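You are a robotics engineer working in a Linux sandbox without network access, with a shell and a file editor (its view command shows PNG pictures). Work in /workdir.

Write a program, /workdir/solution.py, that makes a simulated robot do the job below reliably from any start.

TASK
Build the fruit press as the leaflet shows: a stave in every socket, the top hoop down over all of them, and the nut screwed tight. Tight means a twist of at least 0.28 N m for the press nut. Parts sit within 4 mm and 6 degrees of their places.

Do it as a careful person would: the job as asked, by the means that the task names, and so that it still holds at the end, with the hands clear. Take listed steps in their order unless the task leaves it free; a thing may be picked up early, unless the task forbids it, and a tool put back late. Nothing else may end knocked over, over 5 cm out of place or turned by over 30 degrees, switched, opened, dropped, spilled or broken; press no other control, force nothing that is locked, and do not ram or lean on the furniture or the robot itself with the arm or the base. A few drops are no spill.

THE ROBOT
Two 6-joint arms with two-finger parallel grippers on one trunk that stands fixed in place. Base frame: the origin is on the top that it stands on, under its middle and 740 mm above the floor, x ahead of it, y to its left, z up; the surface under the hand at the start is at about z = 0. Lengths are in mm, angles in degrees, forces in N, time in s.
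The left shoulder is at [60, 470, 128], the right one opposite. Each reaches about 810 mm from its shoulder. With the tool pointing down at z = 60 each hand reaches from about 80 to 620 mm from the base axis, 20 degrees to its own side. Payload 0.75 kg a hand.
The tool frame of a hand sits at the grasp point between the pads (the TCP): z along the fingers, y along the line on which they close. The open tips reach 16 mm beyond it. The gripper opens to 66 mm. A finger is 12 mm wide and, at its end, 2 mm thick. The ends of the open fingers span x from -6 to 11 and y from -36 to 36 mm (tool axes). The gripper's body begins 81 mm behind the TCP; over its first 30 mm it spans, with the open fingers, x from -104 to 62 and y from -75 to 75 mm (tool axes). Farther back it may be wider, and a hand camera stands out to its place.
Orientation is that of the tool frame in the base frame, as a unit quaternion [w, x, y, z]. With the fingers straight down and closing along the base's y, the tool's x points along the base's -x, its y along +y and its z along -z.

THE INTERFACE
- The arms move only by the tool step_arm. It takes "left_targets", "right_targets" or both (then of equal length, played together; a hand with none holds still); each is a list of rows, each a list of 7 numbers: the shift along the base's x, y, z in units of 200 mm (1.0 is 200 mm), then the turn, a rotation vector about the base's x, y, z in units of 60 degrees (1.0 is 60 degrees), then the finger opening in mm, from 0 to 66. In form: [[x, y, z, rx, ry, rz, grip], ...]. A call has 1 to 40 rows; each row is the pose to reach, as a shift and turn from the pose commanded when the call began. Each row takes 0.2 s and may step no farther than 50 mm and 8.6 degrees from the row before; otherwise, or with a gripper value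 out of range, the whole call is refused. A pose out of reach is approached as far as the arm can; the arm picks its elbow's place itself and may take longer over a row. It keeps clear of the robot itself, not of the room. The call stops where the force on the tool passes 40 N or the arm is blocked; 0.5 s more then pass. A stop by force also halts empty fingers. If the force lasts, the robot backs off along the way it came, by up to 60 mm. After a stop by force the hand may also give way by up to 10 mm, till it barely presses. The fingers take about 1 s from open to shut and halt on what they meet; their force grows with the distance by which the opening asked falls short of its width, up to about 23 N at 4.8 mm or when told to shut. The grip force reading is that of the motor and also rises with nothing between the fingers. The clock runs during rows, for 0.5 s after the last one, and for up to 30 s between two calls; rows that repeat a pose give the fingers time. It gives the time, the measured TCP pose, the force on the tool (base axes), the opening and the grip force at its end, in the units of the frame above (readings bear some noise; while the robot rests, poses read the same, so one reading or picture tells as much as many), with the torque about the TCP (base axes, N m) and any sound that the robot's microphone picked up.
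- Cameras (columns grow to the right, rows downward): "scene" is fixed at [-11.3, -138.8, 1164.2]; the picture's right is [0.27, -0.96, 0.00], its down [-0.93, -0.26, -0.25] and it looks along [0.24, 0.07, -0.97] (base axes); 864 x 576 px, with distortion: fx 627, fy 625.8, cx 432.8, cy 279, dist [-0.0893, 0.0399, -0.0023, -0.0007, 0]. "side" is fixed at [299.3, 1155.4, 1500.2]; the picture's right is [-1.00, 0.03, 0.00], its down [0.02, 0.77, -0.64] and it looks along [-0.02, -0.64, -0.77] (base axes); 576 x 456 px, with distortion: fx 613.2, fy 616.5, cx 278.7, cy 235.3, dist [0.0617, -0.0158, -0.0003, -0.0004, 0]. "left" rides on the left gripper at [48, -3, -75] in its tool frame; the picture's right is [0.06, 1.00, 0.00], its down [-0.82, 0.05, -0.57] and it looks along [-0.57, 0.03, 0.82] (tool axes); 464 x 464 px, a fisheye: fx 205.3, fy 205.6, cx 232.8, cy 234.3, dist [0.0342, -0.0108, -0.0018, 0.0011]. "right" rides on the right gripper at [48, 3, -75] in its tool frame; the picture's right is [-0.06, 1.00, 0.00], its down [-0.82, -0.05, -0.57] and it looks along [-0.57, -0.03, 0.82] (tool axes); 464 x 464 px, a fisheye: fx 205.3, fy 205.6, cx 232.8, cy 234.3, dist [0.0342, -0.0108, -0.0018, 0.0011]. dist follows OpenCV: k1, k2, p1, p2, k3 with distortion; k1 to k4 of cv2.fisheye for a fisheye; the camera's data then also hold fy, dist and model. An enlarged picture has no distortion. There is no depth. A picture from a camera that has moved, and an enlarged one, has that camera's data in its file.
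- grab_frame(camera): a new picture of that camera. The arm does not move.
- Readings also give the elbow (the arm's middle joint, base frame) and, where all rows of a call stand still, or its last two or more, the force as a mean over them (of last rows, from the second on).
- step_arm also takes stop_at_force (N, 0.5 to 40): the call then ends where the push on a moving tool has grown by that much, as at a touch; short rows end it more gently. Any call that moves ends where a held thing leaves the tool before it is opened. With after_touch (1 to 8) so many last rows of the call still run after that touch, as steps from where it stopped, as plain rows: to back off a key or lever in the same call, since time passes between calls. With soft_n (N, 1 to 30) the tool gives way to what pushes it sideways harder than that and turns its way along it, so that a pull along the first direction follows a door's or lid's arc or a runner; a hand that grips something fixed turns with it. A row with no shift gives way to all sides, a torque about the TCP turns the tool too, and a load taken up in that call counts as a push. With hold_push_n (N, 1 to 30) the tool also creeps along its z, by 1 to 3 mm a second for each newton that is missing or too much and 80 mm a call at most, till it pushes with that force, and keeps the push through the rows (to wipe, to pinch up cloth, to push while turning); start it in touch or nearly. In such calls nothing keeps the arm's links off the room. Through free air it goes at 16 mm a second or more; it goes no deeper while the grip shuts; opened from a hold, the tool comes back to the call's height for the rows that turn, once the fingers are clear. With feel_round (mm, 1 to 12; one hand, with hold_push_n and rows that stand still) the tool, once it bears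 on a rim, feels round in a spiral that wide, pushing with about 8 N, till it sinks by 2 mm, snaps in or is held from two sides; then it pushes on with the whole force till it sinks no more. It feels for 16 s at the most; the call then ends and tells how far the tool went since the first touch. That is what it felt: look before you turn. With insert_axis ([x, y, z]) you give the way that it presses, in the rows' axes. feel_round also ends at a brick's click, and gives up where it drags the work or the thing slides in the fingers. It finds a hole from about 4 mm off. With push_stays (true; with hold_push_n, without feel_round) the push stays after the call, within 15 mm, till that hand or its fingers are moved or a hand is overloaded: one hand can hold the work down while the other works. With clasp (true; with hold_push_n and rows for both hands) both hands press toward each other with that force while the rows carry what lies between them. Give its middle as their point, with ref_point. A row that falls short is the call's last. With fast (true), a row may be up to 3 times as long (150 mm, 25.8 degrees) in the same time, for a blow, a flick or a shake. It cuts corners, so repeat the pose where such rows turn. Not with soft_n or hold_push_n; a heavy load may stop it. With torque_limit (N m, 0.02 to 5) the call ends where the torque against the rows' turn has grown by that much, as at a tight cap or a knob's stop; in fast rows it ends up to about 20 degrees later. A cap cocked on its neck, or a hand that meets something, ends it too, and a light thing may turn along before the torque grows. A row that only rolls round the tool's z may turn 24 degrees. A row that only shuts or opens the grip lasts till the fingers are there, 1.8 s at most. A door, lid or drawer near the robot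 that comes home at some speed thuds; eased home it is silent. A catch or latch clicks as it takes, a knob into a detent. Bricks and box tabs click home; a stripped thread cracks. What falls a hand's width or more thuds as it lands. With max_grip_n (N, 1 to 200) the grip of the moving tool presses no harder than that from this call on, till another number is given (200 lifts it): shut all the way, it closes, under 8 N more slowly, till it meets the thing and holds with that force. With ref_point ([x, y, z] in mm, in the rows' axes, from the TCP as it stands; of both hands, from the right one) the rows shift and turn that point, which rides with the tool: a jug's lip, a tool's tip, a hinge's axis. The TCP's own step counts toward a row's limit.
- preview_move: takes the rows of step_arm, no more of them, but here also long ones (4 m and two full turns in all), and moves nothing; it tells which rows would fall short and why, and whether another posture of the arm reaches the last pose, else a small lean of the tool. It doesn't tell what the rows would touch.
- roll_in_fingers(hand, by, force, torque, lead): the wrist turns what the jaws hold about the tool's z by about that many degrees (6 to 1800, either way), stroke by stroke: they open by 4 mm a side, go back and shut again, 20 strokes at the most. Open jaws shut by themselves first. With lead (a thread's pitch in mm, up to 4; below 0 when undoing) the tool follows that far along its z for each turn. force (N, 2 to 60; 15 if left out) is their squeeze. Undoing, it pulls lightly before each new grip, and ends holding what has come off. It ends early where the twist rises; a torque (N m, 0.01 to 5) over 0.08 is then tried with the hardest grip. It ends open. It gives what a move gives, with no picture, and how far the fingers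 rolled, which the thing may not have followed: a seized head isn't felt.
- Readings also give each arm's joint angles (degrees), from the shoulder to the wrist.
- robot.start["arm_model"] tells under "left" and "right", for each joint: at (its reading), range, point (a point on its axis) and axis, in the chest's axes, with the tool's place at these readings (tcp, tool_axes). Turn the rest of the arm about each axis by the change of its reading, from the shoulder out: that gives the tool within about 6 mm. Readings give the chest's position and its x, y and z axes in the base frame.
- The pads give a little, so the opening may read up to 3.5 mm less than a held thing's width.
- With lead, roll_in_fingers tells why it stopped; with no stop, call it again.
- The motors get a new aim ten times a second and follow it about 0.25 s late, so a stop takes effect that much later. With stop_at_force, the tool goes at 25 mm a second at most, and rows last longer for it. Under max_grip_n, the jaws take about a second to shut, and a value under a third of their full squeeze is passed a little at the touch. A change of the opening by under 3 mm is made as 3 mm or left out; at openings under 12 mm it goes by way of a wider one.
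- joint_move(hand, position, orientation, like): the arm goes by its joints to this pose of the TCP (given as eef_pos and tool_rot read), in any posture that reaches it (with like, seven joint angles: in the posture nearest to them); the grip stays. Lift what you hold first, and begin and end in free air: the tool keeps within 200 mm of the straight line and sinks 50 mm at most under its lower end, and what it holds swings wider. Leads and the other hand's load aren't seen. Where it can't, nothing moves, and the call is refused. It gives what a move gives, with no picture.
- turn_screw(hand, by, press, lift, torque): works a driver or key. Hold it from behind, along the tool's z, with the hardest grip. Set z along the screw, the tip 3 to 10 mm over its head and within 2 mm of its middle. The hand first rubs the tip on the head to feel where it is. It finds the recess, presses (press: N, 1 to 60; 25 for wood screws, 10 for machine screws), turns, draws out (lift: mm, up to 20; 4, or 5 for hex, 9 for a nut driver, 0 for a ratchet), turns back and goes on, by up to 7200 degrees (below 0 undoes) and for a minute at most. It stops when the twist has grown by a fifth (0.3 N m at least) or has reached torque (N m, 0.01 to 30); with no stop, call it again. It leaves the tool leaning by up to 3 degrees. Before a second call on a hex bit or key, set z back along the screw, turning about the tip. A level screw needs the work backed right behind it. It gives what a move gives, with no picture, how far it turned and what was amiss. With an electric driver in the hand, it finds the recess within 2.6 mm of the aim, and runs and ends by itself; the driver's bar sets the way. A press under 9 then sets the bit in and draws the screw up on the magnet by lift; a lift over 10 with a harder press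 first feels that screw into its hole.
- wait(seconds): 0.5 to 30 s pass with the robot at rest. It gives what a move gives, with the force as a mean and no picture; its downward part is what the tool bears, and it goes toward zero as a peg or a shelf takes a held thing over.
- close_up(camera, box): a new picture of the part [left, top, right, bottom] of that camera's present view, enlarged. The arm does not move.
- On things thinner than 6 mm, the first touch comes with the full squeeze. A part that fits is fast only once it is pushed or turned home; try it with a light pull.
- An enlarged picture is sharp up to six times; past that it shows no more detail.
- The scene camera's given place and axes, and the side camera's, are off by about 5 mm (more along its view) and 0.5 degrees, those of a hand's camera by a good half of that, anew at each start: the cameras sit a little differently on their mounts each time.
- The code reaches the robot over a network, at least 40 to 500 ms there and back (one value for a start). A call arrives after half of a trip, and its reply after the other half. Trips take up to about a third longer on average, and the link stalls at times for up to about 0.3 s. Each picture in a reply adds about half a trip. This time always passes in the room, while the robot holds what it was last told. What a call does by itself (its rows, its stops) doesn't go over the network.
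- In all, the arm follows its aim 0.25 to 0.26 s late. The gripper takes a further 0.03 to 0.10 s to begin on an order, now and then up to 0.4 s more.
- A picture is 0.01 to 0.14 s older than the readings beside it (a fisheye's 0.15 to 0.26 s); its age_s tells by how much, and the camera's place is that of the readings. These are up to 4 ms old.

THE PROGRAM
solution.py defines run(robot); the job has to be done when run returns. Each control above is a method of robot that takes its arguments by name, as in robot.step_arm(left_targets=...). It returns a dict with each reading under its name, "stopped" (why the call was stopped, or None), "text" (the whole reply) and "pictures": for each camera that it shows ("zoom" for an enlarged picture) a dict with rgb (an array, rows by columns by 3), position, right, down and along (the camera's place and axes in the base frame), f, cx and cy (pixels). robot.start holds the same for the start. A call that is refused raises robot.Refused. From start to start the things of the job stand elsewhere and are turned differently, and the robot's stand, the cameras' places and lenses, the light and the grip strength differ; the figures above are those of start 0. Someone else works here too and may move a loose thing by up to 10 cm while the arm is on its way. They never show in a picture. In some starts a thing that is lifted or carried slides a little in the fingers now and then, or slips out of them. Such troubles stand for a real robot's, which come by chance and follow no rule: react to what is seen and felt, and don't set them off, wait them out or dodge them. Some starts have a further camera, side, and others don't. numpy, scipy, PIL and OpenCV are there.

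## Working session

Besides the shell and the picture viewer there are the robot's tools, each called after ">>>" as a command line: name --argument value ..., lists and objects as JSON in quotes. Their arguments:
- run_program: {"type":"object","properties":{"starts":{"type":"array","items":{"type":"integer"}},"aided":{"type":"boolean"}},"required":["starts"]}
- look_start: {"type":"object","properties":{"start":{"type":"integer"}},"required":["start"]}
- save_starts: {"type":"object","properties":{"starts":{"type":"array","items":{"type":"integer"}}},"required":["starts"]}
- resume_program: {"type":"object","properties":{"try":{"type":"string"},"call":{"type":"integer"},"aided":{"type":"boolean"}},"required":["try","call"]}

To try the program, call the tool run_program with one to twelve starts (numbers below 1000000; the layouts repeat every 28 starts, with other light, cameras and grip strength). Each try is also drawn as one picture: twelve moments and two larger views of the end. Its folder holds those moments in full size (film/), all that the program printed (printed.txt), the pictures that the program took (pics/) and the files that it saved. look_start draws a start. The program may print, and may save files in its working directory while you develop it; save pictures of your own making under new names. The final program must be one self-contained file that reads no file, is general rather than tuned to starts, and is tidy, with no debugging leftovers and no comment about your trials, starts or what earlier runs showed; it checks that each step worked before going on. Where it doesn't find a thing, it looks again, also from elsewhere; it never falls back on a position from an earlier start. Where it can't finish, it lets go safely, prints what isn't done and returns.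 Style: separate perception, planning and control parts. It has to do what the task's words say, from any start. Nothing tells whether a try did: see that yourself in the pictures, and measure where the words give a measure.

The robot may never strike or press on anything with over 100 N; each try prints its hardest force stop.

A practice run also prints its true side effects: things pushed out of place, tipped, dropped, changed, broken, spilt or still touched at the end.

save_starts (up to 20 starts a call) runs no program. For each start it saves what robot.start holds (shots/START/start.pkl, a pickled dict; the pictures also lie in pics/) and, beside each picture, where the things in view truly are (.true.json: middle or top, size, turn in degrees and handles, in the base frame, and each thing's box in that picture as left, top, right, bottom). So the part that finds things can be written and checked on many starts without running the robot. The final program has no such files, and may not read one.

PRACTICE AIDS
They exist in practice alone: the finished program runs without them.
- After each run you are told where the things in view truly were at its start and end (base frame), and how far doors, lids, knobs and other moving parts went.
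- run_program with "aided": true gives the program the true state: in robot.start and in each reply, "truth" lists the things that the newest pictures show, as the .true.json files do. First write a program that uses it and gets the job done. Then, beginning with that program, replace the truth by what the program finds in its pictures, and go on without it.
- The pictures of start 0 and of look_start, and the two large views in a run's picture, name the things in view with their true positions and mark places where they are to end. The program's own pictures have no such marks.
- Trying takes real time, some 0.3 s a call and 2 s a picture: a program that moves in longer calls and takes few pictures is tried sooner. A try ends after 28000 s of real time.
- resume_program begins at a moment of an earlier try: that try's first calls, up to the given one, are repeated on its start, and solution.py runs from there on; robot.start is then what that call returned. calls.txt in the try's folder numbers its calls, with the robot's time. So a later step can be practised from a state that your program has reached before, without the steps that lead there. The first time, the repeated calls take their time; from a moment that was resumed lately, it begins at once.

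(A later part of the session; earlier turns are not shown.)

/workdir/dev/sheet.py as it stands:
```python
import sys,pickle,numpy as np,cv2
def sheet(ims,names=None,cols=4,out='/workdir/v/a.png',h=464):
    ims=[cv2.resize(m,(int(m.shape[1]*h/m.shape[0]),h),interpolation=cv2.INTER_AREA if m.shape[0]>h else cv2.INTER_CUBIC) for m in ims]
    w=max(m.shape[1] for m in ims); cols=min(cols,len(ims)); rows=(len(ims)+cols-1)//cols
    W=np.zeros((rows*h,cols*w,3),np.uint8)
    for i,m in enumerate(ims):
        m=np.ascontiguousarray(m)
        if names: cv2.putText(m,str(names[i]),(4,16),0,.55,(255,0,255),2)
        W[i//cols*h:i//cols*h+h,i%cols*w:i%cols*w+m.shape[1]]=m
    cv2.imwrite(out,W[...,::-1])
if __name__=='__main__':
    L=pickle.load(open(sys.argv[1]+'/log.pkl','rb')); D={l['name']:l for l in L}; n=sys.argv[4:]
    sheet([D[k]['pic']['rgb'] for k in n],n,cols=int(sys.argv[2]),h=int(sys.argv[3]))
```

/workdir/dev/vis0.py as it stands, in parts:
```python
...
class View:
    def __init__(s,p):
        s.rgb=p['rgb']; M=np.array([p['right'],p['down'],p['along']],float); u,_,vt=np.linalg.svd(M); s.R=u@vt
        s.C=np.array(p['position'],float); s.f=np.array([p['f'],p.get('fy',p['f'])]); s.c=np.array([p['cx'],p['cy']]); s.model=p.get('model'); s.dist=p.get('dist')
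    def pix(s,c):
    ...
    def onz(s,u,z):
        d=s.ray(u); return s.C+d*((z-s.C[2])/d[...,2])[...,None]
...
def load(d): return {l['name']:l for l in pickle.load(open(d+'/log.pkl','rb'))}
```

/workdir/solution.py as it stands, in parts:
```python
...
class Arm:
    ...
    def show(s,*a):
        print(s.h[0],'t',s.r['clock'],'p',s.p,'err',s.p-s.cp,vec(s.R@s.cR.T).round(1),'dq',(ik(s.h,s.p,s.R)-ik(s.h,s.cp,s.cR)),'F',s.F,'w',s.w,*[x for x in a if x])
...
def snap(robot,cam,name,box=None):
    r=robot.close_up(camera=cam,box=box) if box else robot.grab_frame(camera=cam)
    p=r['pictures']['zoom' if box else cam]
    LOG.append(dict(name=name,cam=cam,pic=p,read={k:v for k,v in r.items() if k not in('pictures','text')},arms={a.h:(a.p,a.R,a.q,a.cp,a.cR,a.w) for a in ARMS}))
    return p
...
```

```bash
cd /workdir; cat > src/00_head.py <<'E'
"""Builds the fruit press of the leaflet with two arms.

Order of work: strainer disc, lower hoop, ten staves, top hoop, press plate,
two crossed press blocks, washer, press nut.

Lengths are in mm and angles in degrees.  A pose is a 4x4 matrix.  A part's own
frame sits at the middle of its underside, with z up.
"""
import itertools

import cv2
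import numpy as np
from scipy.optimize import least_squares
from scipy.spatial import ConvexHull
from scipy.spatial.transform import Rotation
E
cat > src/10_geometry.py <<'E'
# =============================================================================
# Geometry
# =============================================================================

UP = np.array([0.0, 0.0, 1.0])


def turn(vector):
    """Rotation matrix of a rotation vector."""
    return cv2.Rodrigues(np.radians(np.asarray(vector, float)))[0]


def turn_of(matrix):
    """Rotation vector of a rotation matrix."""
    return Rotation.from_matrix(matrix[:3, :3]).as_rotvec(degrees=True)


def about_y(angle):
    c, s = np.cos(np.radians(angle)), np.sin(np.radians(angle))
    return np.array([[c, 0, s], [0, 1, 0], [-s, 0, c]])


def about_z(angle):
    c, s = np.cos(np.radians(angle)), np.sin(np.radians(angle))
    return np.array([[c, -s, 0], [s, c, 0], [0, 0, 1]])


def pose(position=(0, 0, 0), rotation=None):
    T = np.eye(4)
    T[:3, 3] = position
    if rotation is not None:
        T[:3, :3] = rotation
    return T


def upright(x, y, z=0.0, yaw=0.0):
    return pose((x, y, z), about_z(yaw))


def inverse(T):
    return pose(-T[:3, :3].T @ T[:3, 3], T[:3, :3].T)


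def carry(T, points):
    """Points given in the frame T, in the frame that T is given in."""
    return np.asarray(points, float) @ T[:3, :3].T + T[:3, 3]


def shifted(T, shift):
    return pose(T[:3, 3] + shift, T[:3, :3])


def nudged(T, step, pivot):
    """T turned by step[:3] about the pivot and shifted by step[3:]."""
    R = turn(step[:3])
    return pose(R @ (T[:3, 3] - pivot) + pivot + step[3:], R @ T[:3, :3])


def step_between(A, B, pivot):
    """The step for which nudged(A, step, pivot) is B."""
    D = B @ inverse(A)
    return np.r_[turn_of(D), carry(D, pivot) - pivot]


def blend(A, B, share):
    return nudged(A, step_between(A, B, A[:3, 3]) * share, A[:3, 3])


def heading(vector):
    return float(np.degrees(np.arctan2(vector[1], vector[0])))


def yaw_of(T):
    return heading(T[:3, 0])


def lean_of(T):
    return float(np.degrees(np.arccos(np.clip(T[2, 2], -1, 1))))


def wrap(angle, period=360.0):
    return (angle + period / 2) % period - period / 2


def norm(vectors):
    return np.linalg.norm(vectors, axis=-1)


def unit(vectors):
    vectors = np.asarray(vectors, float)
    return vectors / (norm(vectors)[..., None] + 1e-12)


class Tube:
    """A hollow or full cylinder round the z axis."""

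    def __init__(self, inner, outer, bottom, top):
        self.inner, self.outer, self.bottom, self.top = inner, outer, bottom, top

    def gap(self, points):
        r, z = norm(points[:, :2]), points[:, 2]
        across = np.maximum(r - self.outer, self.inner - r) if self.inner else r - self.outer
        along = np.maximum(z - self.top, self.bottom - z)
        return np.where((across > 0) & (along > 0), np.hypot(across, along), np.maximum(across, along))

    def hides(self, starts, rays, grow):
        """Which of the segments from starts to starts + rays pass through it."""
        dz = np.where(np.abs(rays[:, 2]) < 1e-9, 1e-9, rays[:, 2])
        a, b = (self.bottom - grow - starts[:, 2]) / dz, (self.top + grow - starts[:, 2]) / dz
        first, last = np.maximum(np.minimum(a, b), 0), np.minimum(np.maximum(a, b), 1)
        square = (rays[:, :2] ** 2).sum(1) + 1e-9
        middle = -(starts[:, :2] * rays[:, :2]).sum(1) / square
        miss = ((starts[:, :2] + rays[:, :2] * middle[:, None]) ** 2).sum(1)

        def length_within(radius):
            half = np.sqrt(np.maximum(max(radius, 0) ** 2 - miss, 0) / square)
            return np.maximum(np.minimum(last, middle + half) - np.maximum(first, middle - half), 0)

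        return length_within(self.outer + grow) - length_within(self.inner - grow) > 1e-6


class Hull:
    """The convex hull of some corners."""

    def __init__(self, corners):
        self.corners = np.asarray(corners, float)
        self.planes = np.unique(ConvexHull(self.corners).equations.round(6), axis=0)

    def gap(self, points):
        return (points @ self.planes[:, :3].T + self.planes[:, 3]).max(1)

    def hides(self, starts, rays, grow):
        height = starts @ self.planes[:, :3].T + self.planes[:, 3] - grow
        rate = rays @ self.planes[:, :3].T
        rate = np.where(np.abs(rate) < 1e-9, 1e-9, rate)
        crossing = -height / rate
        return np.where(rate < 0, crossing, 0).max(1).clip(0) < np.where(rate > 0, crossing, 1).min(1).clip(None, 1)

    def ridges(self):
        """Pairs of corners that share two faces."""
        on = np.abs(self.corners @ self.planes[:, :3].T + self.planes[:, 3]) < 1e-3
        return [(self.corners[i], self.corners[j]) for i, j in itertools.combinations(range(len(on)), 2)
                if (on[i] & on[j]).sum() >= 2]


def box(x, y, z):
    """The box that spans the three ranges."""
    return Hull(list(itertools.product(x, y, z)))


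class Shape:
    """Solids, for clearance and hiding, and the edges that show in a picture.

    An edge is kept as samples: a point, its tangent and, at the rim of a lit
    top face, the direction in which the picture gets darker (else zero).
    """

    def __init__(self, *solids):
        self.solids = list(solids)
        self.edges = np.zeros((0, 3, 3))
        self.barrels = []

    def ring(self, radius, z, spacing=2.5, darker=0):
        count = max(20, int(2 * np.pi * radius / spacing))
        angles = (np.arange(count) + 0.5) * 2 * np.pi / count
        out = np.stack([np.cos(angles), np.sin(angles), 0 * angles], 1)
        self.edges = np.r_[self.edges, np.stack([out * radius + UP * z, np.cross(UP, out), out * darker], 1)]
        return self

    def line(self, a, b, spacing=2.5, darker=(0, 0, 0)):
        a, b = np.asarray(a, float), np.asarray(b, float)
        count = max(1, int(norm(b - a) / spacing))
        points = a + np.outer((np.arange(count) + 1) / (count + 1), b - a)
        self.edges = np.r_[self.edges, np.stack(np.broadcast_arrays(points, unit(b - a), darker), 1)]
        return self

    def barrel(self, radius, bottom, top):
        """An upright cylinder wall, of which the two outlines show."""
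        self.barrels.append((radius, bottom, top))
        return self

    def tube(self, inner, outer, bottom, top, spacing=2.5):
        self.solids.append(Tube(inner, outer, bottom, top))
        for z in (bottom, top):
            self.ring(outer, z, spacing)
            if inner:
                self.ring(inner, z, spacing)
        return self.barrel(outer, bottom, top) if top - bottom > 7 else self

    def hull(self, solid, spacing=2.5):
        self.solids.append(solid)
        for a, b in solid.ridges():
            self.line(a, b, spacing)
        return self

    def edges_from(self, eye):
        """The edge samples with the barrels' outlines as seen from the eye."""
        outlines = Shape()
        for radius, bottom, top in self.barrels:
            spread = np.degrees(np.arccos(min(1.0, radius / (norm(eye[:2]) + 1e-9))))
            for side in (-1, 1):
                foot = about_z(heading(eye) + side * spread)[:, 0] * radius
                outlines.line(foot + UP * bottom, foot + UP * top, 2.0)
        return np.r_[self.edges, outlines.edges]

    def hides(self, points, eye, grow):
        hidden = np.zeros(len(points), bool)
        for solid in self.solids:
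            hidden |= solid.hides(points, eye - points, grow)
        return hidden

    def gap(self, points):
        return np.min([solid.gap(points) for solid in self.solids], axis=0)
E
cat > src/30_kinematics.py <<'E'
# =============================================================================
# Kinematics
# =============================================================================

UPPER_ARM = np.array([60.0, 0.0, 300.0])
FOREARM = 300.0
WRIST_TO_TCP = 199.7
JOINT_LOW = np.array([-175.0, -104.0, 2.0, -175.0, -105.0, -175.0])
JOINT_HIGH = np.array([175.0, 70.0, 178.0, 175.0, 126.0, 175.0])
FINGERS_DOWN = np.diag([-1.0, 1.0, -1.0])


class Linkage:
    """The nominal arm.  Joints: waist, shoulder, elbow, forearm roll, wrist pitch, tool roll."""

    def __init__(self, shoulder):
        self.shoulder = np.asarray(shoulder, float)

    def frames(self, q):
        """Elbow, wrist and tool pose."""
        R = about_z(q[0]) @ about_y(q[1])
        elbow = self.shoulder + R @ UPPER_ARM
        R = R @ about_y(q[2])
        wrist = elbow + R[:, 2] * FOREARM
        R = R @ about_z(q[3]) @ about_y(q[4]) @ about_z(q[5])
        return elbow, wrist, pose(wrist + R[:, 2] * WRIST_TO_TCP, R)

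    def tool(self, q):
        return self.frames(q)[2]

    def joints(self, T):
        """The elbow-up, wrist-down posture for a tool pose; None beyond its reach."""
        wrist = T[:3, 3] - T[:3, 2] * WRIST_TO_TCP - self.shoulder
        upper, kink = norm(UPPER_ARM), np.arctan2(UPPER_ARM[0], UPPER_ARM[2])
        cosine = (wrist @ wrist - upper ** 2 - FOREARM ** 2) / (2 * upper * FOREARM)
        if abs(cosine) > 1:
            return None
        bend = np.arccos(cosine)
        lean = (np.arctan2(norm(wrist[:2]), wrist[2])
                - np.arctan2(FOREARM * np.sin(bend), upper + FOREARM * np.cos(bend)))
        arm = [heading(wrist), np.degrees(lean - kink), np.degrees(bend + kink)]
        M = (about_z(arm[0]) @ about_y(arm[1] + arm[2])).T @ T[:3, :3]
        return np.array(arm + [heading(M[:, 2]), np.degrees(np.arccos(np.clip(M[2, 2], -1, 1))),
                               heading([-M[2, 0], M[2, 1]])])

    def jacobian(self, q, point=None):
        """Step of the tool (turn, then shift of the point) for a degree of each joint."""
        T = self.tool(q)
        point = T[:3, 3] if point is None else point
        return np.stack([step_between(T, self.tool(q + d * 0.01), point) * 100 for d in np.eye(6)], 1)


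class Calibration:
    """Where the tool and its camera truly are for given joint readings.

    The unknowns are the joints' offsets, their sag under the arm's weight, the
    camera's seat on the gripper and the shoulder's place in the room.  They are
    fitted to what the camera has seen of the press and of the fingertips.
    """

    SPREAD = np.r_[[2.0] * 6, [0.7] * 4, [0.3] * 3, [2.5] * 3, [0.7] * 3, [6.0] * 3]
    USUAL = np.r_[[0.0] * 6, 0.0, 1.0, 0.0, 0.0, [0.0] * 12]
    SCATTER = np.diag([0.12] * 3 + [0.4] * 3) ** 2

    def __init__(self, linkage, mount):
        self.linkage, self.given_mount = linkage, mount
        self.values = self.USUAL.copy()
        self.sightings, self.tips = [], []
        self.local = np.eye(4)

    def mount(self, values=None):
        values = self.values if values is None else values
        return nudged(self.given_mount, values[10:16], self.given_mount[:3, 3])

    def modelled(self, q, values=None):
        values = self.values if values is None else values
        upper, fore = np.sin(np.radians([q[1] + 11.3, q[1] + q[2]]))
        hand = (about_y(q[1] + q[2]) @ about_z(q[3]) @ about_y(q[4]))[:, 2]
        loads = [0.55 * upper + 0.4 * fore + 0.12 * hand[0], fore + 0.3 * hand[0], hand[1], hand[0]]
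        bent = q + values[:6] + np.r_[0, values[6:10] * loads, 0]
        return nudged(self.linkage.tool(bent), values[16:], self.linkage.shoulder)

    def tool(self, q):
        return self.local @ self.modelled(q)

    def joints(self, T):
        """The readings at which the tool is truly at T; None beyond its reach."""
        q = self.linkage.joints(shifted(T, 0.05 * (self.linkage.shoulder - T[:3, 3])))
        for _ in range(4):
            if q is None:
                break
            q = self.linkage.joints(self.linkage.tool(q) @ inverse(self.tool(q)) @ T)
        return q

    def add_sighting(self, q, camera, information, pivot):
        """The camera's pose was measured, with this information on a step about the pivot."""
        covariance = np.linalg.inv(information + 1e-4 * np.eye(6)) + self.SCATTER
        self.sightings.append((q, camera, np.linalg.cholesky(np.linalg.inv(covariance)).T, pivot))
        self.sightings = self.sightings[:8] + self.sightings[8:][-16:]

    def refit(self):
        def misfit(values):
            mount = self.mount(values)
            parts = [(values - self.USUAL) / self.SPREAD]
            for q, camera, root, pivot in self.sightings:
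                errors = root @ step_between(camera, self.modelled(q, values) @ mount, pivot)
                parts.append(errors / (1 + errors @ errors / 30) ** 0.25)
            for tip, ray in self.tips:
                parts.append(np.cross(carry(inverse(mount), tip), ray) / 0.2)
            return np.concatenate(parts)

        self.values = least_squares(misfit, self.values, x_scale=self.SPREAD, max_nfev=4).x
        self.local = np.eye(4)
E
cat > src/60_control.py <<'E'
# =============================================================================
# Control
# =============================================================================

class Arm:
    """One arm: its readings, its commanded posture and the play between the two.

    Friction lets each joint rest anywhere in a band round its command.  The
    band's middle and half width are tracked, and every move commands the joint
    beyond its goal by just that much.
    """

    SAG = np.array([0.0, 0.9, 0.4, 0.0, 0.0, 0.0])
    PLAY = np.array([0.35, 1.0, 0.8, 0.6, 0.7, 0.5])
    STILL = np.array([0.015, 0.02, 0.03, 0.05, 0.05, 0.2])

    def __init__(self, robot, hand):
        self.robot, self.hand = robot, hand
        start = robot.start
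        self.linkage = Linkage(np.add(start["arm_model"][hand]["point"][1], start["chest position"]))
        self.read(start)
        given = inverse(self.reading) @ View(start["pictures"][hand]).camera
        self.calibration = Calibration(self.linkage, given)
        self.command = self.linkage.joints(self.reading)
        self.opening = 66.0
        self.band = np.stack([self.SAG, self.PLAY], 1)
        self.doubt = np.tile(np.diag([0.5, 0.2]) ** 2, (6, 1, 1))
        self.stopped = None

    def read(self, reply):
        w, x, y, z = reply[self.hand + "_tool_rot"]
        self.reading = pose(reply[self.hand + "_eef_pos"], Rotation.from_quat([x, y, z, w]).as_matrix())
        q = np.array(reply[self.hand + "_joint angles"], float)[[0, 1, 3, 4, 5, 6]]
        q *= [-1, 1, 1, -1, 1, -1] if self.hand == "left" else 1
        weights = np.r_[[1 / 0.06] * 3, [1 / 0.08] * 3]
        misfit = step_between(self.linkage.tool(q), self.reading, self.reading[:3, 3])
        rows = np.r_[self.linkage.jacobian(q) * weights[:, None], np.eye(6) / 0.04]
        self.q = q + np.linalg.lstsq(rows, np.r_[misfit * weights, np.zeros(6)], rcond=None)[0]
        self.width = reply[self.hand + "_grip_width"]
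        self.force = np.array(reply[self.hand + "_contact_force"])
        self.torque = np.array(reply[self.hand + "_ft_torque"])
        self.reply = reply

    @property
    def tool(self):
        return self.calibration.tool(self.q)

    def send(self, commands, openings=None, **options):
        """Plays joint commands as rows, put in between where they are too far apart."""
        openings = [self.opening] * len(commands) if openings is None else openings
        rows, last = [], self.command
        for q, opening in zip(commands, openings):
            A = self.linkage.tool(last)
            step = step_between(A, self.linkage.tool(q), A[:3, 3])
            count = int(max(norm(step[:3]) / 8.2, norm(step[3:]) / 47)) + 1
            rows += [(last + (q - last) * (i + 1) / count, opening) for i in range(count)]
            last = q
        self.stopped = None
        while rows and not self.stopped:
            origin = self.linkage.tool(self.command)
            targets = []
            for q, opening in rows[:40]:
                step = step_between(origin, self.linkage.tool(q), origin[:3, 3])
                targets.append([*map(float, step[3:] / 200), *map(float, step[:3] / 60), float(opening)])
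            reply = self.robot.step_arm(**{self.hand + "_targets": targets}, **options)
            self.read(reply)
            self.command, self.opening = rows[len(targets) - 1]
            rows = rows[40:]
            self.stopped = reply["stopped"] or ("out of reach" if "out of reach" in reply["text"] else None)
            if self.stopped:
                self.command = self.q - self.band[:, 0]
                self.doubt[:, 0, 0] += 0.5 ** 2
        return not self.stopped

    def follow(self, path, free=True, rest=1, **options):
        """Moves through postures.  In free air the outcome corrects the friction bands."""
        commands, command, last = [], self.command, self.q
        way = np.zeros(6)
        for q in path:
            moves = np.abs(q - last) > self.STILL
            way = np.where(moves, np.sign(q - last), way)
            last = np.where(moves, q, last)
            command = np.where(moves, q - self.band[:, 0] + way * self.band[:, 1], command)
            command = np.clip(command, JOINT_LOW + [2, 2, 12, 2, 2, 2], JOINT_HIGH - 2)
            commands.append(command)
        before = self.q
        arrived = self.send(commands + commands[-1:] * rest, **options)
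        if arrived and free:
            self.learn(way, np.abs(self.q - before).max())
        return arrived

    def learn(self, way, travel):
        self.doubt += np.diag([0.02 + 0.01 * min(travel, 30), 0.01 + 0.003 * min(travel, 30)]) ** 2
        for j in np.flatnonzero(way):
            sight = np.array([1.0, -way[j]])
            gain = self.doubt[j] @ sight / (sight @ self.doubt[j] @ sight + 0.04 ** 2)
            self.band[j] += gain * (self.q[j] - self.command[j] - sight @ self.band[j])
            self.doubt[j] -= np.outer(gain, sight @ self.doubt[j])
        self.band[:, 1] = np.clip(self.band[:, 1], 0.2 * self.PLAY, 2.2 * self.PLAY)

    def swing(self, goal):
        """Goes to a posture with all joints moving evenly."""
        A, B = self.linkage.tool(self.q), self.linkage.tool(goal)
        count = int(max(norm(B[:3, 3] - A[:3, 3]) / 35, norm(turn_of(B @ inverse(A))) / 6.5)) + 1
        shares = np.r_[np.arange(1, count + 1) / (count + 0.4), 1.0]
        return self.follow([self.q + (goal - self.q) * share for share in shares])

    def slide(self, T, pace=12.0, **options):
        """Moves the tool along a straight line, pace mm a row."""
        start = self.tool
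        step = step_between(start, T, start[:3, 3])
        count = int(max(norm(step[3:]) / pace, norm(step[:3]) / 5)) + 1
        path = [self.calibration.joints(blend(start, T, (i + 1) / count)) for i in range(count)]
        if any(q is None for q in path):
            raise Setback("a pose is out of reach")
        return self.follow(path, **options)

    def grip(self, opening, **options):
        return self.send([self.command] * 2, [opening] * 2, **options)


class Setback(Exception):
    """A step did not work out."""
E
cat > src/40_camera.py <<'E'
# =============================================================================
# Perception: pictures and the fit of a shape to their edges
# =============================================================================

class View:
    """A picture with its lens and the pose of its camera (x right, y down, z ahead)."""

    def __init__(self, picture):
        u, _, vt = np.linalg.svd(np.stack([picture["right"], picture["down"], picture["along"]], 1))
        self.camera = pose(picture["position"], u @ vt)
        self.image = np.asarray(picture["rgb"], np.float32)
        self.size = np.array(self.image.shape[1::-1])
        self.focal = np.array([picture["f"], picture.get("fy", picture["f"])])
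        self.centre = np.array([picture["cx"], picture["cy"]])
        self.lens, self.distortion = picture.get("model"), picture.get("dist")
        self.screens = []

    @property
    def eye(self):
        return self.camera[:3, 3]

    def pixels(self, points):
        local = (np.asarray(points, float) - self.eye) @ self.camera[:3, :3]
        if self.lens == "fisheye":
            off = norm(local[..., :2]) + 1e-9
            angle = np.arctan2(off, local[..., 2]).clip(0, 1.7)
            bent = angle * np.polyval(np.r_[self.distortion[::-1], 1.0], angle ** 2)
            flat = local[..., :2] * (bent / off)[..., None]
        else:
            flat = local[..., :2] / np.maximum(local[..., 2:], 1e-3)
            if self.lens == "radial":
                k1, k2, p1, p2, k3 = self.distortion
                x, y = flat[..., 0], flat[..., 1]
                r2 = np.minimum(x * x + y * y, 2.0)
                gain = 1 + r2 * (k1 + r2 * (k2 + r2 * k3))
                flat = np.stack([x * gain + 2 * p1 * x * y + p2 * (r2 + 2 * x * x),
                                 y * gain + 2 * p2 * x * y + p1 * (r2 + 2 * y * y)], -1)
        return flat * self.focal + self.centre

    def rays(self, pixels):
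        """Directions of pixels in the camera's frame, for a lens without distortion."""
        flat = (np.asarray(pixels, float) - self.centre) / self.focal
        return unit(np.concatenate([flat, np.ones_like(flat[..., :1])], -1))

    def shows(self, pixels, margin=3):
        inside = (pixels > margin).all(-1) & (pixels < self.size - 1 - margin).all(-1)
        if self.lens == "fisheye":
            inside &= norm(pixels - self.centre) < self.size[0] / 2 - 4 - margin
        return inside

    def sample(self, pixels, image=None):
        flat = np.asarray(pixels, np.float32).clip(-1e4, 1e4)
        grid = flat.reshape(len(flat), -1, 2)
        values = cv2.remap(self.image if image is None else image, grid[..., 0], grid[..., 1],
                           cv2.INTER_LINEAR, borderMode=cv2.BORDER_REPLICATE)
        return values.reshape(flat.shape[:-1] + values.shape[2:])

    def hidden(self, points, others=(), grow=1.5):
        """Which points lie behind the gripper or behind other (shape, pose) pairs."""
        hidden = np.zeros(len(points), bool)
        for shape, T in [*self.screens, *others]:
            back = inverse(T)
            hidden |= shape.hides(carry(back, points), carry(back, self.eye), grow)
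        return hidden

    def scale_at(self, point):
        """Pixels to the mm."""
        across = unit(np.cross(point - self.eye, self.camera[:3, 1]))
        return float(norm(self.pixels(point + across) - self.pixels(point)))


def visible_edges(view, shape, T, others=()):
    """The shape's edge samples that show in the view, with their pixels and normals there."""
    eye = carry(inverse(T), view.eye)
    edges = shape.edges_from(eye)
    edges = edges[~shape.hides(edges[:, 0], eye, -0.25)]
    points = carry(T, edges[:, 0])
    pixels = view.pixels(points)
    along = view.pixels(carry(T, edges[:, 0] + 0.1 * edges[:, 1])) - pixels
    normals = unit(along[:, ::-1] * [1, -1])
    darker = view.pixels(carry(T, edges[:, 0] + 0.1 * edges[:, 2])) - pixels
    normals[(darker * normals).sum(1) < 0] *= -1
    keep = view.shows(pixels) & ~view.hidden(points, others)
    return edges[keep], pixels[keep], normals[keep]


def contrast(change, brightness):
    """How strongly a change of colour shows; hue counts more than shade."""
    shade = change.mean(-1, keepdims=True)
    return np.sqrt(shade[..., 0] ** 2 + 1.5 * ((change - shade) ** 2).sum(-1)) / (brightness + 25)


def edge_peaks(view, pixels, normals, signed, reach):
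    """Places and strengths of the edges that are met along the normals."""
    offsets = np.arange(-reach - 1, reach + 1.01, 0.5)
    line = pixels[:, None] + normals[:, None] * offsets[None, :, None]
    aside = (normals[:, ::-1] * [1, -1])[:, None]
    profile = sum(view.sample(line + k * aside) for k in (-1, 0, 1)) / 3
    change = 2 * np.gradient(profile, axis=1)
    brightness = profile.mean((1, 2))[:, None]
    strength = np.where(signed[:, None], -change[..., 0] / (brightness + 25), contrast(change, brightness))
    before, here, after = strength[:, :-2], strength[:, 1:-1], strength[:, 2:]
    peak = (here >= before) & (here > after) & (here > 0.02)
    places = offsets[1:-1] + 0.25 * (before - after) / np.minimum(before - 2 * here + after, -1e-9)
    return np.where(peak, places, 0), np.where(peak, np.minimum(here, 0.4), 0)


class Fit:
    """A shape's pose, the share of its edges that agree, and the information on a step about the pivot."""

    def __init__(self, T, support=0.0, count=0, information=np.zeros((6, 6))):
        self.pose, self.support, self.count, self.information = T, support, count, information


def fit_shape(view, shape, start, spread, reach, others=(), pivot=None, expected=None):
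    """Moves the shape until its edges lie on those of the picture.

    spread gives the likely step (three turns, three shifts) from the expected
    pose, reach how many pixels off the start may be.
    """
    expected = start if expected is None else expected
    pivot = expected[:3, 3] if pivot is None else pivot
    prior = np.diag(1 / np.square(spread))
    step = step_between(expected, start, pivot)
    reaches = [reach]
    while reaches[-1] > 2.5:
        reaches.append(max(2.0, 0.5 * reaches[-1]))
    for reach in reaches + [2.0]:
        edges, pixels, normals = visible_edges(view, shape, nudged(expected, step, pivot), others)
        if len(edges) < 12:
            return Fit(start)
        places, strengths = edge_peaks(view, pixels, normals, edges[:, 2].any(1), np.ceil(reach))

        def offsets(trial):
            return ((view.pixels(carry(nudged(expected, trial, pivot), edges[:, 0])) - pixels) * normals).sum(1)

        slopes = np.stack([offsets(step + d * 0.01) * 100 for d in np.eye(6)], 1)
        change, rows = np.zeros(6), np.arange(len(edges))
        for width in reach * np.array([0.8, 0.6, 0.45, 0.35]):
            misses = places - (slopes @ change)[:, None]
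            best = (np.sqrt(strengths) * np.exp(-0.5 * (misses / (1.4 * width)) ** 2)).argmax(1)
            miss, strength = misses[rows, best], strengths[rows, best]
            weights = np.minimum(strength / 0.08, 1) / (1 + (miss / width) ** 2) ** 2 / max(1.0, width / 2) ** 2
            information = slopes.T @ (slopes * weights[:, None])
            change += np.linalg.solve(information + prior, slopes.T @ (weights * miss) - prior @ (step + change))
        step = step + change
    agree = (np.abs(miss) < 1.0) & (strength > 0.025)
    return Fit(nudged(expected, step, pivot), agree.mean(), int(agree.sum()), information)
E
cat > src/20_parts.py <<'E'
# =============================================================================
# The things, with their measures
# =============================================================================

FLOOR, SOCKET_TOP, COLLAR_TOP, RIM_TOP, SPINDLE_TOP = 31.0, 51.0, 58.0, 45.8, 186.0


def press_shape():
    """The pan with its collar, its ten sockets and the spindle."""
    shape = Shape(Tube(0, 101.2, 26, FLOOR), Tube(98.1, 101.2, 26, RIM_TOP), Tube(72.4, 75, FLOOR, COLLAR_TOP),
                  Tube(0, 6, FLOOR, SPINDLE_TOP))
    shape.ring(101.2, RIM_TOP, 4).ring(98.1, RIM_TOP, 4, darker=-1)
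    shape.ring(75, COLLAR_TOP, 4, darker=1).ring(72.4, COLLAR_TOP, 4, darker=-1)
    for k in range(10):
        R = about_z(36 * k)
        for radius, side in ((49.7, -1), (52.1, 1)):
            shape.line(R @ (radius, -15, SOCKET_TOP + 1), R @ (radius, 15, SOCKET_TOP + 1), 4, side * R[:, 0])
        for side in (-1, 1):
            shape.line(R @ (52.6, 14.5 * side, SOCKET_TOP), R @ (64.4, 14.5 * side, SOCKET_TOP), 2.5, -side * R[:, 1])
    return shape.barrel(6, SPINDLE_TOP - 38, SPINDLE_TOP - 2)


PRESS = press_shape()
E
cat > dev/build.py <<'E'
import glob,sys
files=sorted(glob.glob('/workdir/src/*.py'))
txt='\n\n'.join(open(f).read() for f in files)
open('/workdir/dev/lib.py','w').write(txt)
for f in sys.argv[1:]: txt+='\n\n'+open(f).read()
open('/workdir/solution.py','w').write(txt)
compile(txt,'solution.py','exec')
E
cat > dev/t1.py <<'E'
import pickle
np.set_printoptions(precision=2,suppress=True,linewidth=200)
LOG=[]
def snap(robot,cam,name,box=None,arms=()):
    r=robot.close_up(camera=cam,box=box) if box else robot.grab_frame(camera=cam)
    p=r['pictures']['zoom' if box else cam]
    LOG.append(dict(name=name,cam=cam,pic=p,arms={a.hand:(a.q,a.width,a.calibration.given_mount) for a in arms})); return p
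def boxat(p,X,w):
    v=View(p); u=np.clip(v.pixels(X),w,v.size-w); return [int(u[0]-w),int(u[1]-w),int(u[0]+w),int(u[1]+w)]
def ori(A,p,tilt=0,roll=0):
    return pose(p,about_z(heading(np.array(p)-A.linkage.shoulder))@about_y(-tilt)@about_z(roll)@FINGERS_DOWN)
def run(robot):
    L=Arm(robot,'left'); R=Arm(robot,'right'); S=robot.start['pictures']; arms=(L,R)
    def rep(A,T,tag):
        print(tag,'t',A.reply['clock'],'err',step_between(T,A.tool,T[:3,3]+100*T[:3,2]),'c',A.band[:,0],'d',A.band[:,1],A.stopped or '')
    rng=np.random.default_rng(0)
    for i in range(5):
        T=ori(L,[310+rng.uniform(-50,50),70+rng.uniform(-50,50),235],20,rng.uniform(-90,90))
        L.swing(L.calibration.joints(T)); rep(L,T,'swing')
        T=shifted(T,[0,0,-12]); L.slide(T); rep(L,T,'down')
        for k in range(2): L.slide(T); rep(L,T,'again')
        T=shifted(T,np.r_[rng.normal(0,1,2),-3]); L.slide(T); rep(L,T,'nudge')
        L.slide(T); rep(L,T,'again')
    # fingers
    for A in arms:
        T=ori(A,[330,A.linkage.shoulder[1]*.9,250]); A.swing(A.calibration.joints(T))
        for g in (66,40,15,0):
            A.grip(g); A.grip(g); print(A.width); snap(robot,A.hand,'f%s%d'%(A.hand[0],g),[130,130,336,336],arms)
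            if g==15: snap(robot,A.hand,'F%s%d'%(A.hand[0],g),None,arms)
        A.grip(66)
    things={'nut':(L,[385,352,15]),'washer':(L,[62,207,5]),'lower':(L,[566,356,10]),'stave':(L,[331,254,100]),'strainer':(R,[209,-312,8]),'top':(R,[383,-408,10]),'plate':(R,[133,-102,13]),'block':(R,[462,-159,20])}
    for n,(A,p) in things.items():
        for k,(back,dz,tilt) in enumerate([(-15,70,0),(50,45,25)]):
            p=np.array(p,float); d=unit((p-A.linkage.shoulder)*[1,1,0])
            if n in('lower','top'): back+=30; dz+=30
            T=ori(A,p-back*d+dz*UP,tilt); hi=T.copy(); hi[2,3]=210
            if k==0: A.swing(A.calibration.joints(hi))
            A.slide(T,25); f=snap(robot,A.hand,'%s%d'%(n,k),None,arms); snap(robot,A.hand,'%s%dz'%(n,k),boxat(f,p,100 if n in('lower','top') else 75),arms)
        A.slide(hi,30)
    # gripper from the side, seen by the other hand
    T=ori(R,[330,-170,260],55); R.swing(R.calibration.joints(T))
    for k,roll in enumerate((0,90)):
        T=pose([400,80,250],about_z(-17+roll)@FINGERS_DOWN); T=shifted(T,[0,20,-20]); L.swing(L.calibration.joints(T))
        f=snap(robot,'right','G%d'%k,None,arms); snap(robot,'right','G%dz'%k,boxat(f,T[:3,3]+50*UP,90),arms)
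    pickle.dump(LOG,open('log.pkl','wb'))
E
python3 dev/build.py dev/t1.py; python3 - <<'E'
import sys; sys.path.insert(0,'/workdir/dev')
from vis0 import *
import json
from PIL import Image
for n,u,z in [('008',(366,338),30),('009',(449,264),9)]:
    p=json.load(open('/workdir/runs/003_start0/pics/%s_zoom.json'%{'008':'009','009':'010'}[n])); p['rgb']=0; print(View(p).onz(np.array(u,float),z))
E
```

```text
[377.22177484 352.41869285  30.        ]
[ 74.30680887 187.70356493   9.        ]
```

```bash
cd /workdir; sed -i 's/\[385,352,15\]/[377,352,15]/; s/\[62,207,5\]/[74,188,5]/' dev/t1.py; python3 dev/build.py dev/t1.py
```

```text
(no output)
```

>>> run_program --starts '[0]'

```text
start 0: the program ran to its end; ended at 207 s after 131 calls; force stops 0; side effects: none; picture: runs/007_start0/film.png
truly, at the start (base frame, mm): strainer disc middle [209.0, -312.0, 8.0], turned 72.0 degrees; lower hoop middle [566.0, 356.0, 10.0], turned -77.0 degrees; top hoop middle [383.0, -408.0, 10.0], turned 129.0 degrees; oak stave middle [266.0, 167.0, 61.0], turned 6.0 degrees; oak stave middle [311.0, 171.0, 61.0], turned 6.0 degrees; oak stave middle [356.0, 176.0, 61.0], turned 6.0 degrees; oak stave middle [401.0, 180.0, 61.0], turned 6.0 degrees; oak stave middle [446.0, 185.0, 61.0], turned 6.0 degrees; oak stave middle [197.0, 261.0, 61.0], turned -3.0 degrees; oak stave middle [242.0, 258.0, 61.0], turned -3.0 degrees; oak stave middle [287.0, 256.0, 61.0], turned -3.0 degrees; oak stave middle [331.0, 254.0, 61.0], turned -3.0 degrees; oak stave middle [376.0, 251.0, 61.0], turned -3.0 degrees; press plate middle [133.0, -102.0, 13.0], turned 142.0 degrees; press block middle [136.0, 21.0, 20.0], turned -13.0 degrees; press block middle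 [462.0, -159.0, 20.0], turned -115.0 degrees
truly, at the end (base frame, mm): strainer disc middle [209.0, -312.0, 8.0], turned 72.0 degrees; lower hoop middle [566.0, 356.0, 10.0], turned -77.0 degrees; top hoop middle [383.0, -408.0, 10.0], turned 129.0 degrees; oak stave middle [266.0, 167.0, 61.0], turned 6.0 degrees; oak stave middle [311.0, 171.0, 61.0], turned 6.0 degrees; oak stave middle [356.0, 176.0, 61.0], turned 6.0 degrees; oak stave middle [401.0, 180.0, 61.0], turned 6.0 degrees; oak stave middle [446.0, 185.0, 61.0], turned 6.0 degrees; oak stave middle [197.0, 261.0, 61.0], turned -3.0 degrees; oak stave middle [242.0, 258.0, 61.0], turned -3.0 degrees; oak stave middle [287.0, 256.0, 61.0], turned -3.0 degrees; oak stave middle [331.0, 254.0, 61.0], turned -3.0 degrees; oak stave middle [376.0, 251.0, 61.0], turned -3.0 degrees; press plate middle [133.0, -102.0, 13.0], turned 142.0 degrees; press block middle [136.0, 21.0, 20.0], turned -13.0 degrees; press block middle [390.0, -148.0, 20.0], turned -114.0 degrees
 t 25.2 err [ 0.37 -0.5  -0.15  1.38  0.68 -1.61] c [-0.15  0.61  0.85  0.2  -0.45 -0.05] d [0.12 1.08 0.32 0.12 0.15 0.15] 
swing t 27.2 err [ 0.2  -0.26  0.08  0.39 -0.65 -0.87] c [-0.35  0.78  0.71  0.56 -0.46 -0.29] d [0.1  1.06 0.3  0.17 0.15 0.12] 
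down t 28.5 err [ 0.42  0.14  0.24 -0.21  0.17 -2.13] c [-0.41  0.99  0.52  0.71 -0.26 -0.48] d [0.15 1.23 0.45 0.19 0.32 0.28] 
again t 30.0 err [-0.17  0.14 -0.15  0.37  1.18 -0.05] c [-0.3   0.89  0.7   0.54 -0.35 -0.31] d [0.09 1.17 0.36 0.16 0.27 0.2 ] 
again t 31.3 err [ 0.1  -0.09  0.28  0.83  1.12  1.  ] c [-0.29  0.86  0.65  0.64 -0.26 -0.43] d [0.1  1.19 0.33 0.12 0.2  0.11] 
nudge t 32.7 err [ 0.14 -0.    0.26 -0.1   0.3   0.23] c [-0.33  0.89  0.57  0.72 -0.17 -0.43] d [0.08 1.18 0.37 0.17 0.25 0.11] 
again t 34.1 err [-0.1   0.3  -0.16 -0.29 -0.16 -0.92] c [-0.25  0.92  0.59  0.55 -0.19 -0.27] d [0.07 1.2  0.36 0.12 0.25 0.1 ] 
swing t 37.2 err [-0.99  0.2   0.11 -0.4  -1.17  6.36] c [ 0.06  0.42  0.33 -0.13 -0.09 -0.03] d [0.1  1.15 0.39 0.19 0.26 0.1 ] 
down t 38.8 err [-0.04  0.09 -0.35 -1.67 -0.07 -1.54] c [ 0.03  0.36  0.61 -0.27 -0.28  0.13] d [0.1  1.2  0.35 0.21 0.23 0.24] 
again t 40.2 err [ 0.39  0.21  0.09 -0.43  0.24 -1.81] c [-0.01  0.49  0.5  -0.23 -0.13  0.07] d [0.13 1.12 0.26 0.21 0.14 0.21] 
again t 41.6 err [-0.22 -0.04  0.31 -0.6  -0.06  2.57] c [-0.06  0.37  0.46 -0.19 -0.07  0.07] d [0.16 1.04 0.28 0.24 0.18 0.21] 
nudge t 43.1 err [ 0.    0.24 -0.1  -1.15 -0.47  0.18] c [-0.06  0.4   0.4  -0.29  0.02  0.12] d [0.16 1.02 0.31 0.19 0.21 0.17] 
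again t 44.5 err [-0.15 -0.14 -0.02  0.53  0.13  0.99] c [-0.06  0.33  0.42 -0.28 -0.02  0.12] d [0.16 0.98 0.3  0.18 0.2  0.17] 
swing t 46.5 err [ 0.16 -0.4   0.09  1.35  0.19 -2.73] c [-0.17  0.37  0.84 -0.28 -0.5  -0.07] d [0.15 0.98 0.35 0.18 0.26 0.15] 
down t 47.9 err [ 0.08 -0.13  0.12  1.16  0.3  -0.35] c [-0.16  0.4   0.83 -0.12 -0.51 -0.12] d [0.13 1.01 0.36 0.2  0.25 0.19] 
again t 49.2 err [ 0.03 -0.24  0.09  0.73 -0.11 -0.21] c [-0.19  0.4   0.83  0.03 -0.51 -0.12] d [0.1  1.01 0.36 0.22 0.25 0.19] 
again t 50.6 err [-0.04  0.09  0.08  0.3   0.21  1.36] c [-0.16  0.4   0.72 -0.02 -0.39 -0.12] d [0.08 1.01 0.29 0.22 0.18 0.19] 
nudge t 52.0 err [ 0.14 -0.43  0.08  2.75  0.63  0.77] c [-0.16  0.43  0.63  0.21 -0.35 -0.12] d [0.08 1.02 0.35 0.12 0.2  0.19] 
again t 53.3 err [ 0.08 -0.06  0.08 -0.15  0.01 -1.46] c [-0.2   0.45  0.71  0.26 -0.43 -0.12] d [0.07 1.02 0.31 0.16 0.17 0.19] 
66.1
39.9
15.0
0.0
66.1
39.9
15.0
0.0
```

```bash
cd /workdir; d=$(ls -d runs/* | tail -1); cut -c1-170 $d/printed.txt | head -18;  python3 dev/sheet.py $d 4 464 fl66 fl40 fl15 fl0 G0 G0z G1 G1z
```

```text
swing t 5.6 err [-0.55  0.42 -0.62 -1.   -4.32  6.8 ] c [ 0.14  1.36 -1.32  0.    1.06  0.65] d [0.37 0.94 0.56 0.6  0.85 0.41] 
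down t 7.1 err [ 0.58  0.83 -0.2  -4.31  0.57 -7.11] c [ 0.04  1.54 -1.05 -0.37  1.09  0.69] d [0.36 1.11 0.3  0.65 0.85 0.44] 
again t 8.5 err [-0.06  0.09  0.77  3.7   2.24 -0.84] c [ 0.27  1.55 -0.98 -0.37  1.09  0.69] d [0.13 1.11 0.36 0.65 0.85 0.44] 
again t 9.9 err [ 0.82  0.23 -0.14 -1.95  4.3  -0.55] c [ 0.25  1.55 -0.97 -0.37  1.55  0.74] d [0.12 1.11 0.36 0.65 0.4  0.4 ] 
nudge t 11.2 err [-0.37  0.42 -0.21 -3.21 -1.01  0.68] c [ 0.24  1.41 -0.83 -0.68  1.5   0.74] d [0.12 1.21 0.29 0.35 0.37 0.4 ] 
again t 12.6 err [ 0.48 -0.05 -0.17  0.09  1.74 -0.85] c [ 0.23  1.45 -0.87 -0.58  1.67  0.74] d [0.12 1.19 0.27 0.27 0.26 0.4 ] 
swing t 18.0 err [-0.93 -0.77  0.7  -0.33 -2.28  1.1 ] c [-0.17  0.66  0.42 -0.14  0.12 -0.34] d [0.16 1.1  0.16 0.32 0.42 0.28] 
down t 19.7 err [-0.44 -0.53 -0.25  2.91 -1.64 -0.59] c [-0.09  0.64  0.65 -0.13 -0.4  -0.13] d [0.15 1.12 0.16 0.32 0.14 0.1 ] 
again t 21.0 err [ 0.23  0.11 -0.22 -1.05  0.43 -2.29] c [-0.12  0.66  0.79 -0.13 -0.44 -0.05] d [0.13 1.11 0.29 0.32 0.17 0.15] 
again t 22.5 err [ 0.07 -0.04  0.1   0.04  0.98  0.43] c [-0.12  0.61  0.82 -0.13 -0.41 -0.05] d [0.12 1.07 0.31 0.32 0.15 0.15] 
nudge t 23.8 err [-0.05  0.08 -0.09 -0.07  0.05  0.94] c [-0.08  0.61  0.76 -0.13 -0.33 -0.05] d [0.14 1.08 0.35 0.32 0.2  0.15] 
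again t 25.2 err [ 0.37 -0.5  -0.15  1.38  0.68 -1.61] c [-0.15  0.61  0.85  0.2  -0.45 -0.05] d [0.12 1.08 0.32 0.12 0.15 0.15] 
swing t 27.2 err [ 0.2  -0.26  0.08  0.39 -0.65 -0.87] c [-0.35  0.78  0.71  0.56 -0.46 -0.29] d [0.1  1.06 0.3  0.17 0.15 0.12] 
down t 28.5 err [ 0.42  0.14  0.24 -0.21  0.17 -2.13] c [-0.41  0.99  0.52  0.71 -0.26 -0.48] d [0.15 1.23 0.45 0.19 0.32 0.28] 
again t 30.0 err [-0.17  0.14 -0.15  0.37  1.18 -0.05] c [-0.3   0.89  0.7   0.54 -0.35 -0.31] d [0.09 1.17 0.36 0.16 0.27 0.2 ] 
again t 31.3 err [ 0.1  -0.09  0.28  0.83  1.12  1.  ] c [-0.29  0.86  0.65  0.64 -0.26 -0.43] d [0.1  1.19 0.33 0.12 0.2  0.11] 
nudge t 32.7 err [ 0.14 -0.    0.26 -0.1   0.3   0.23] c [-0.33  0.89  0.57  0.72 -0.17 -0.43] d [0.08 1.18 0.37 0.17 0.25 0.11] 
again t 34.1 err [-0.1   0.3  -0.16 -0.29 -0.16 -0.92] c [-0.25  0.92  0.59  0.55 -0.19 -0.27] d [0.07 1.2  0.36 0.12 0.25 0.1 ] 
```

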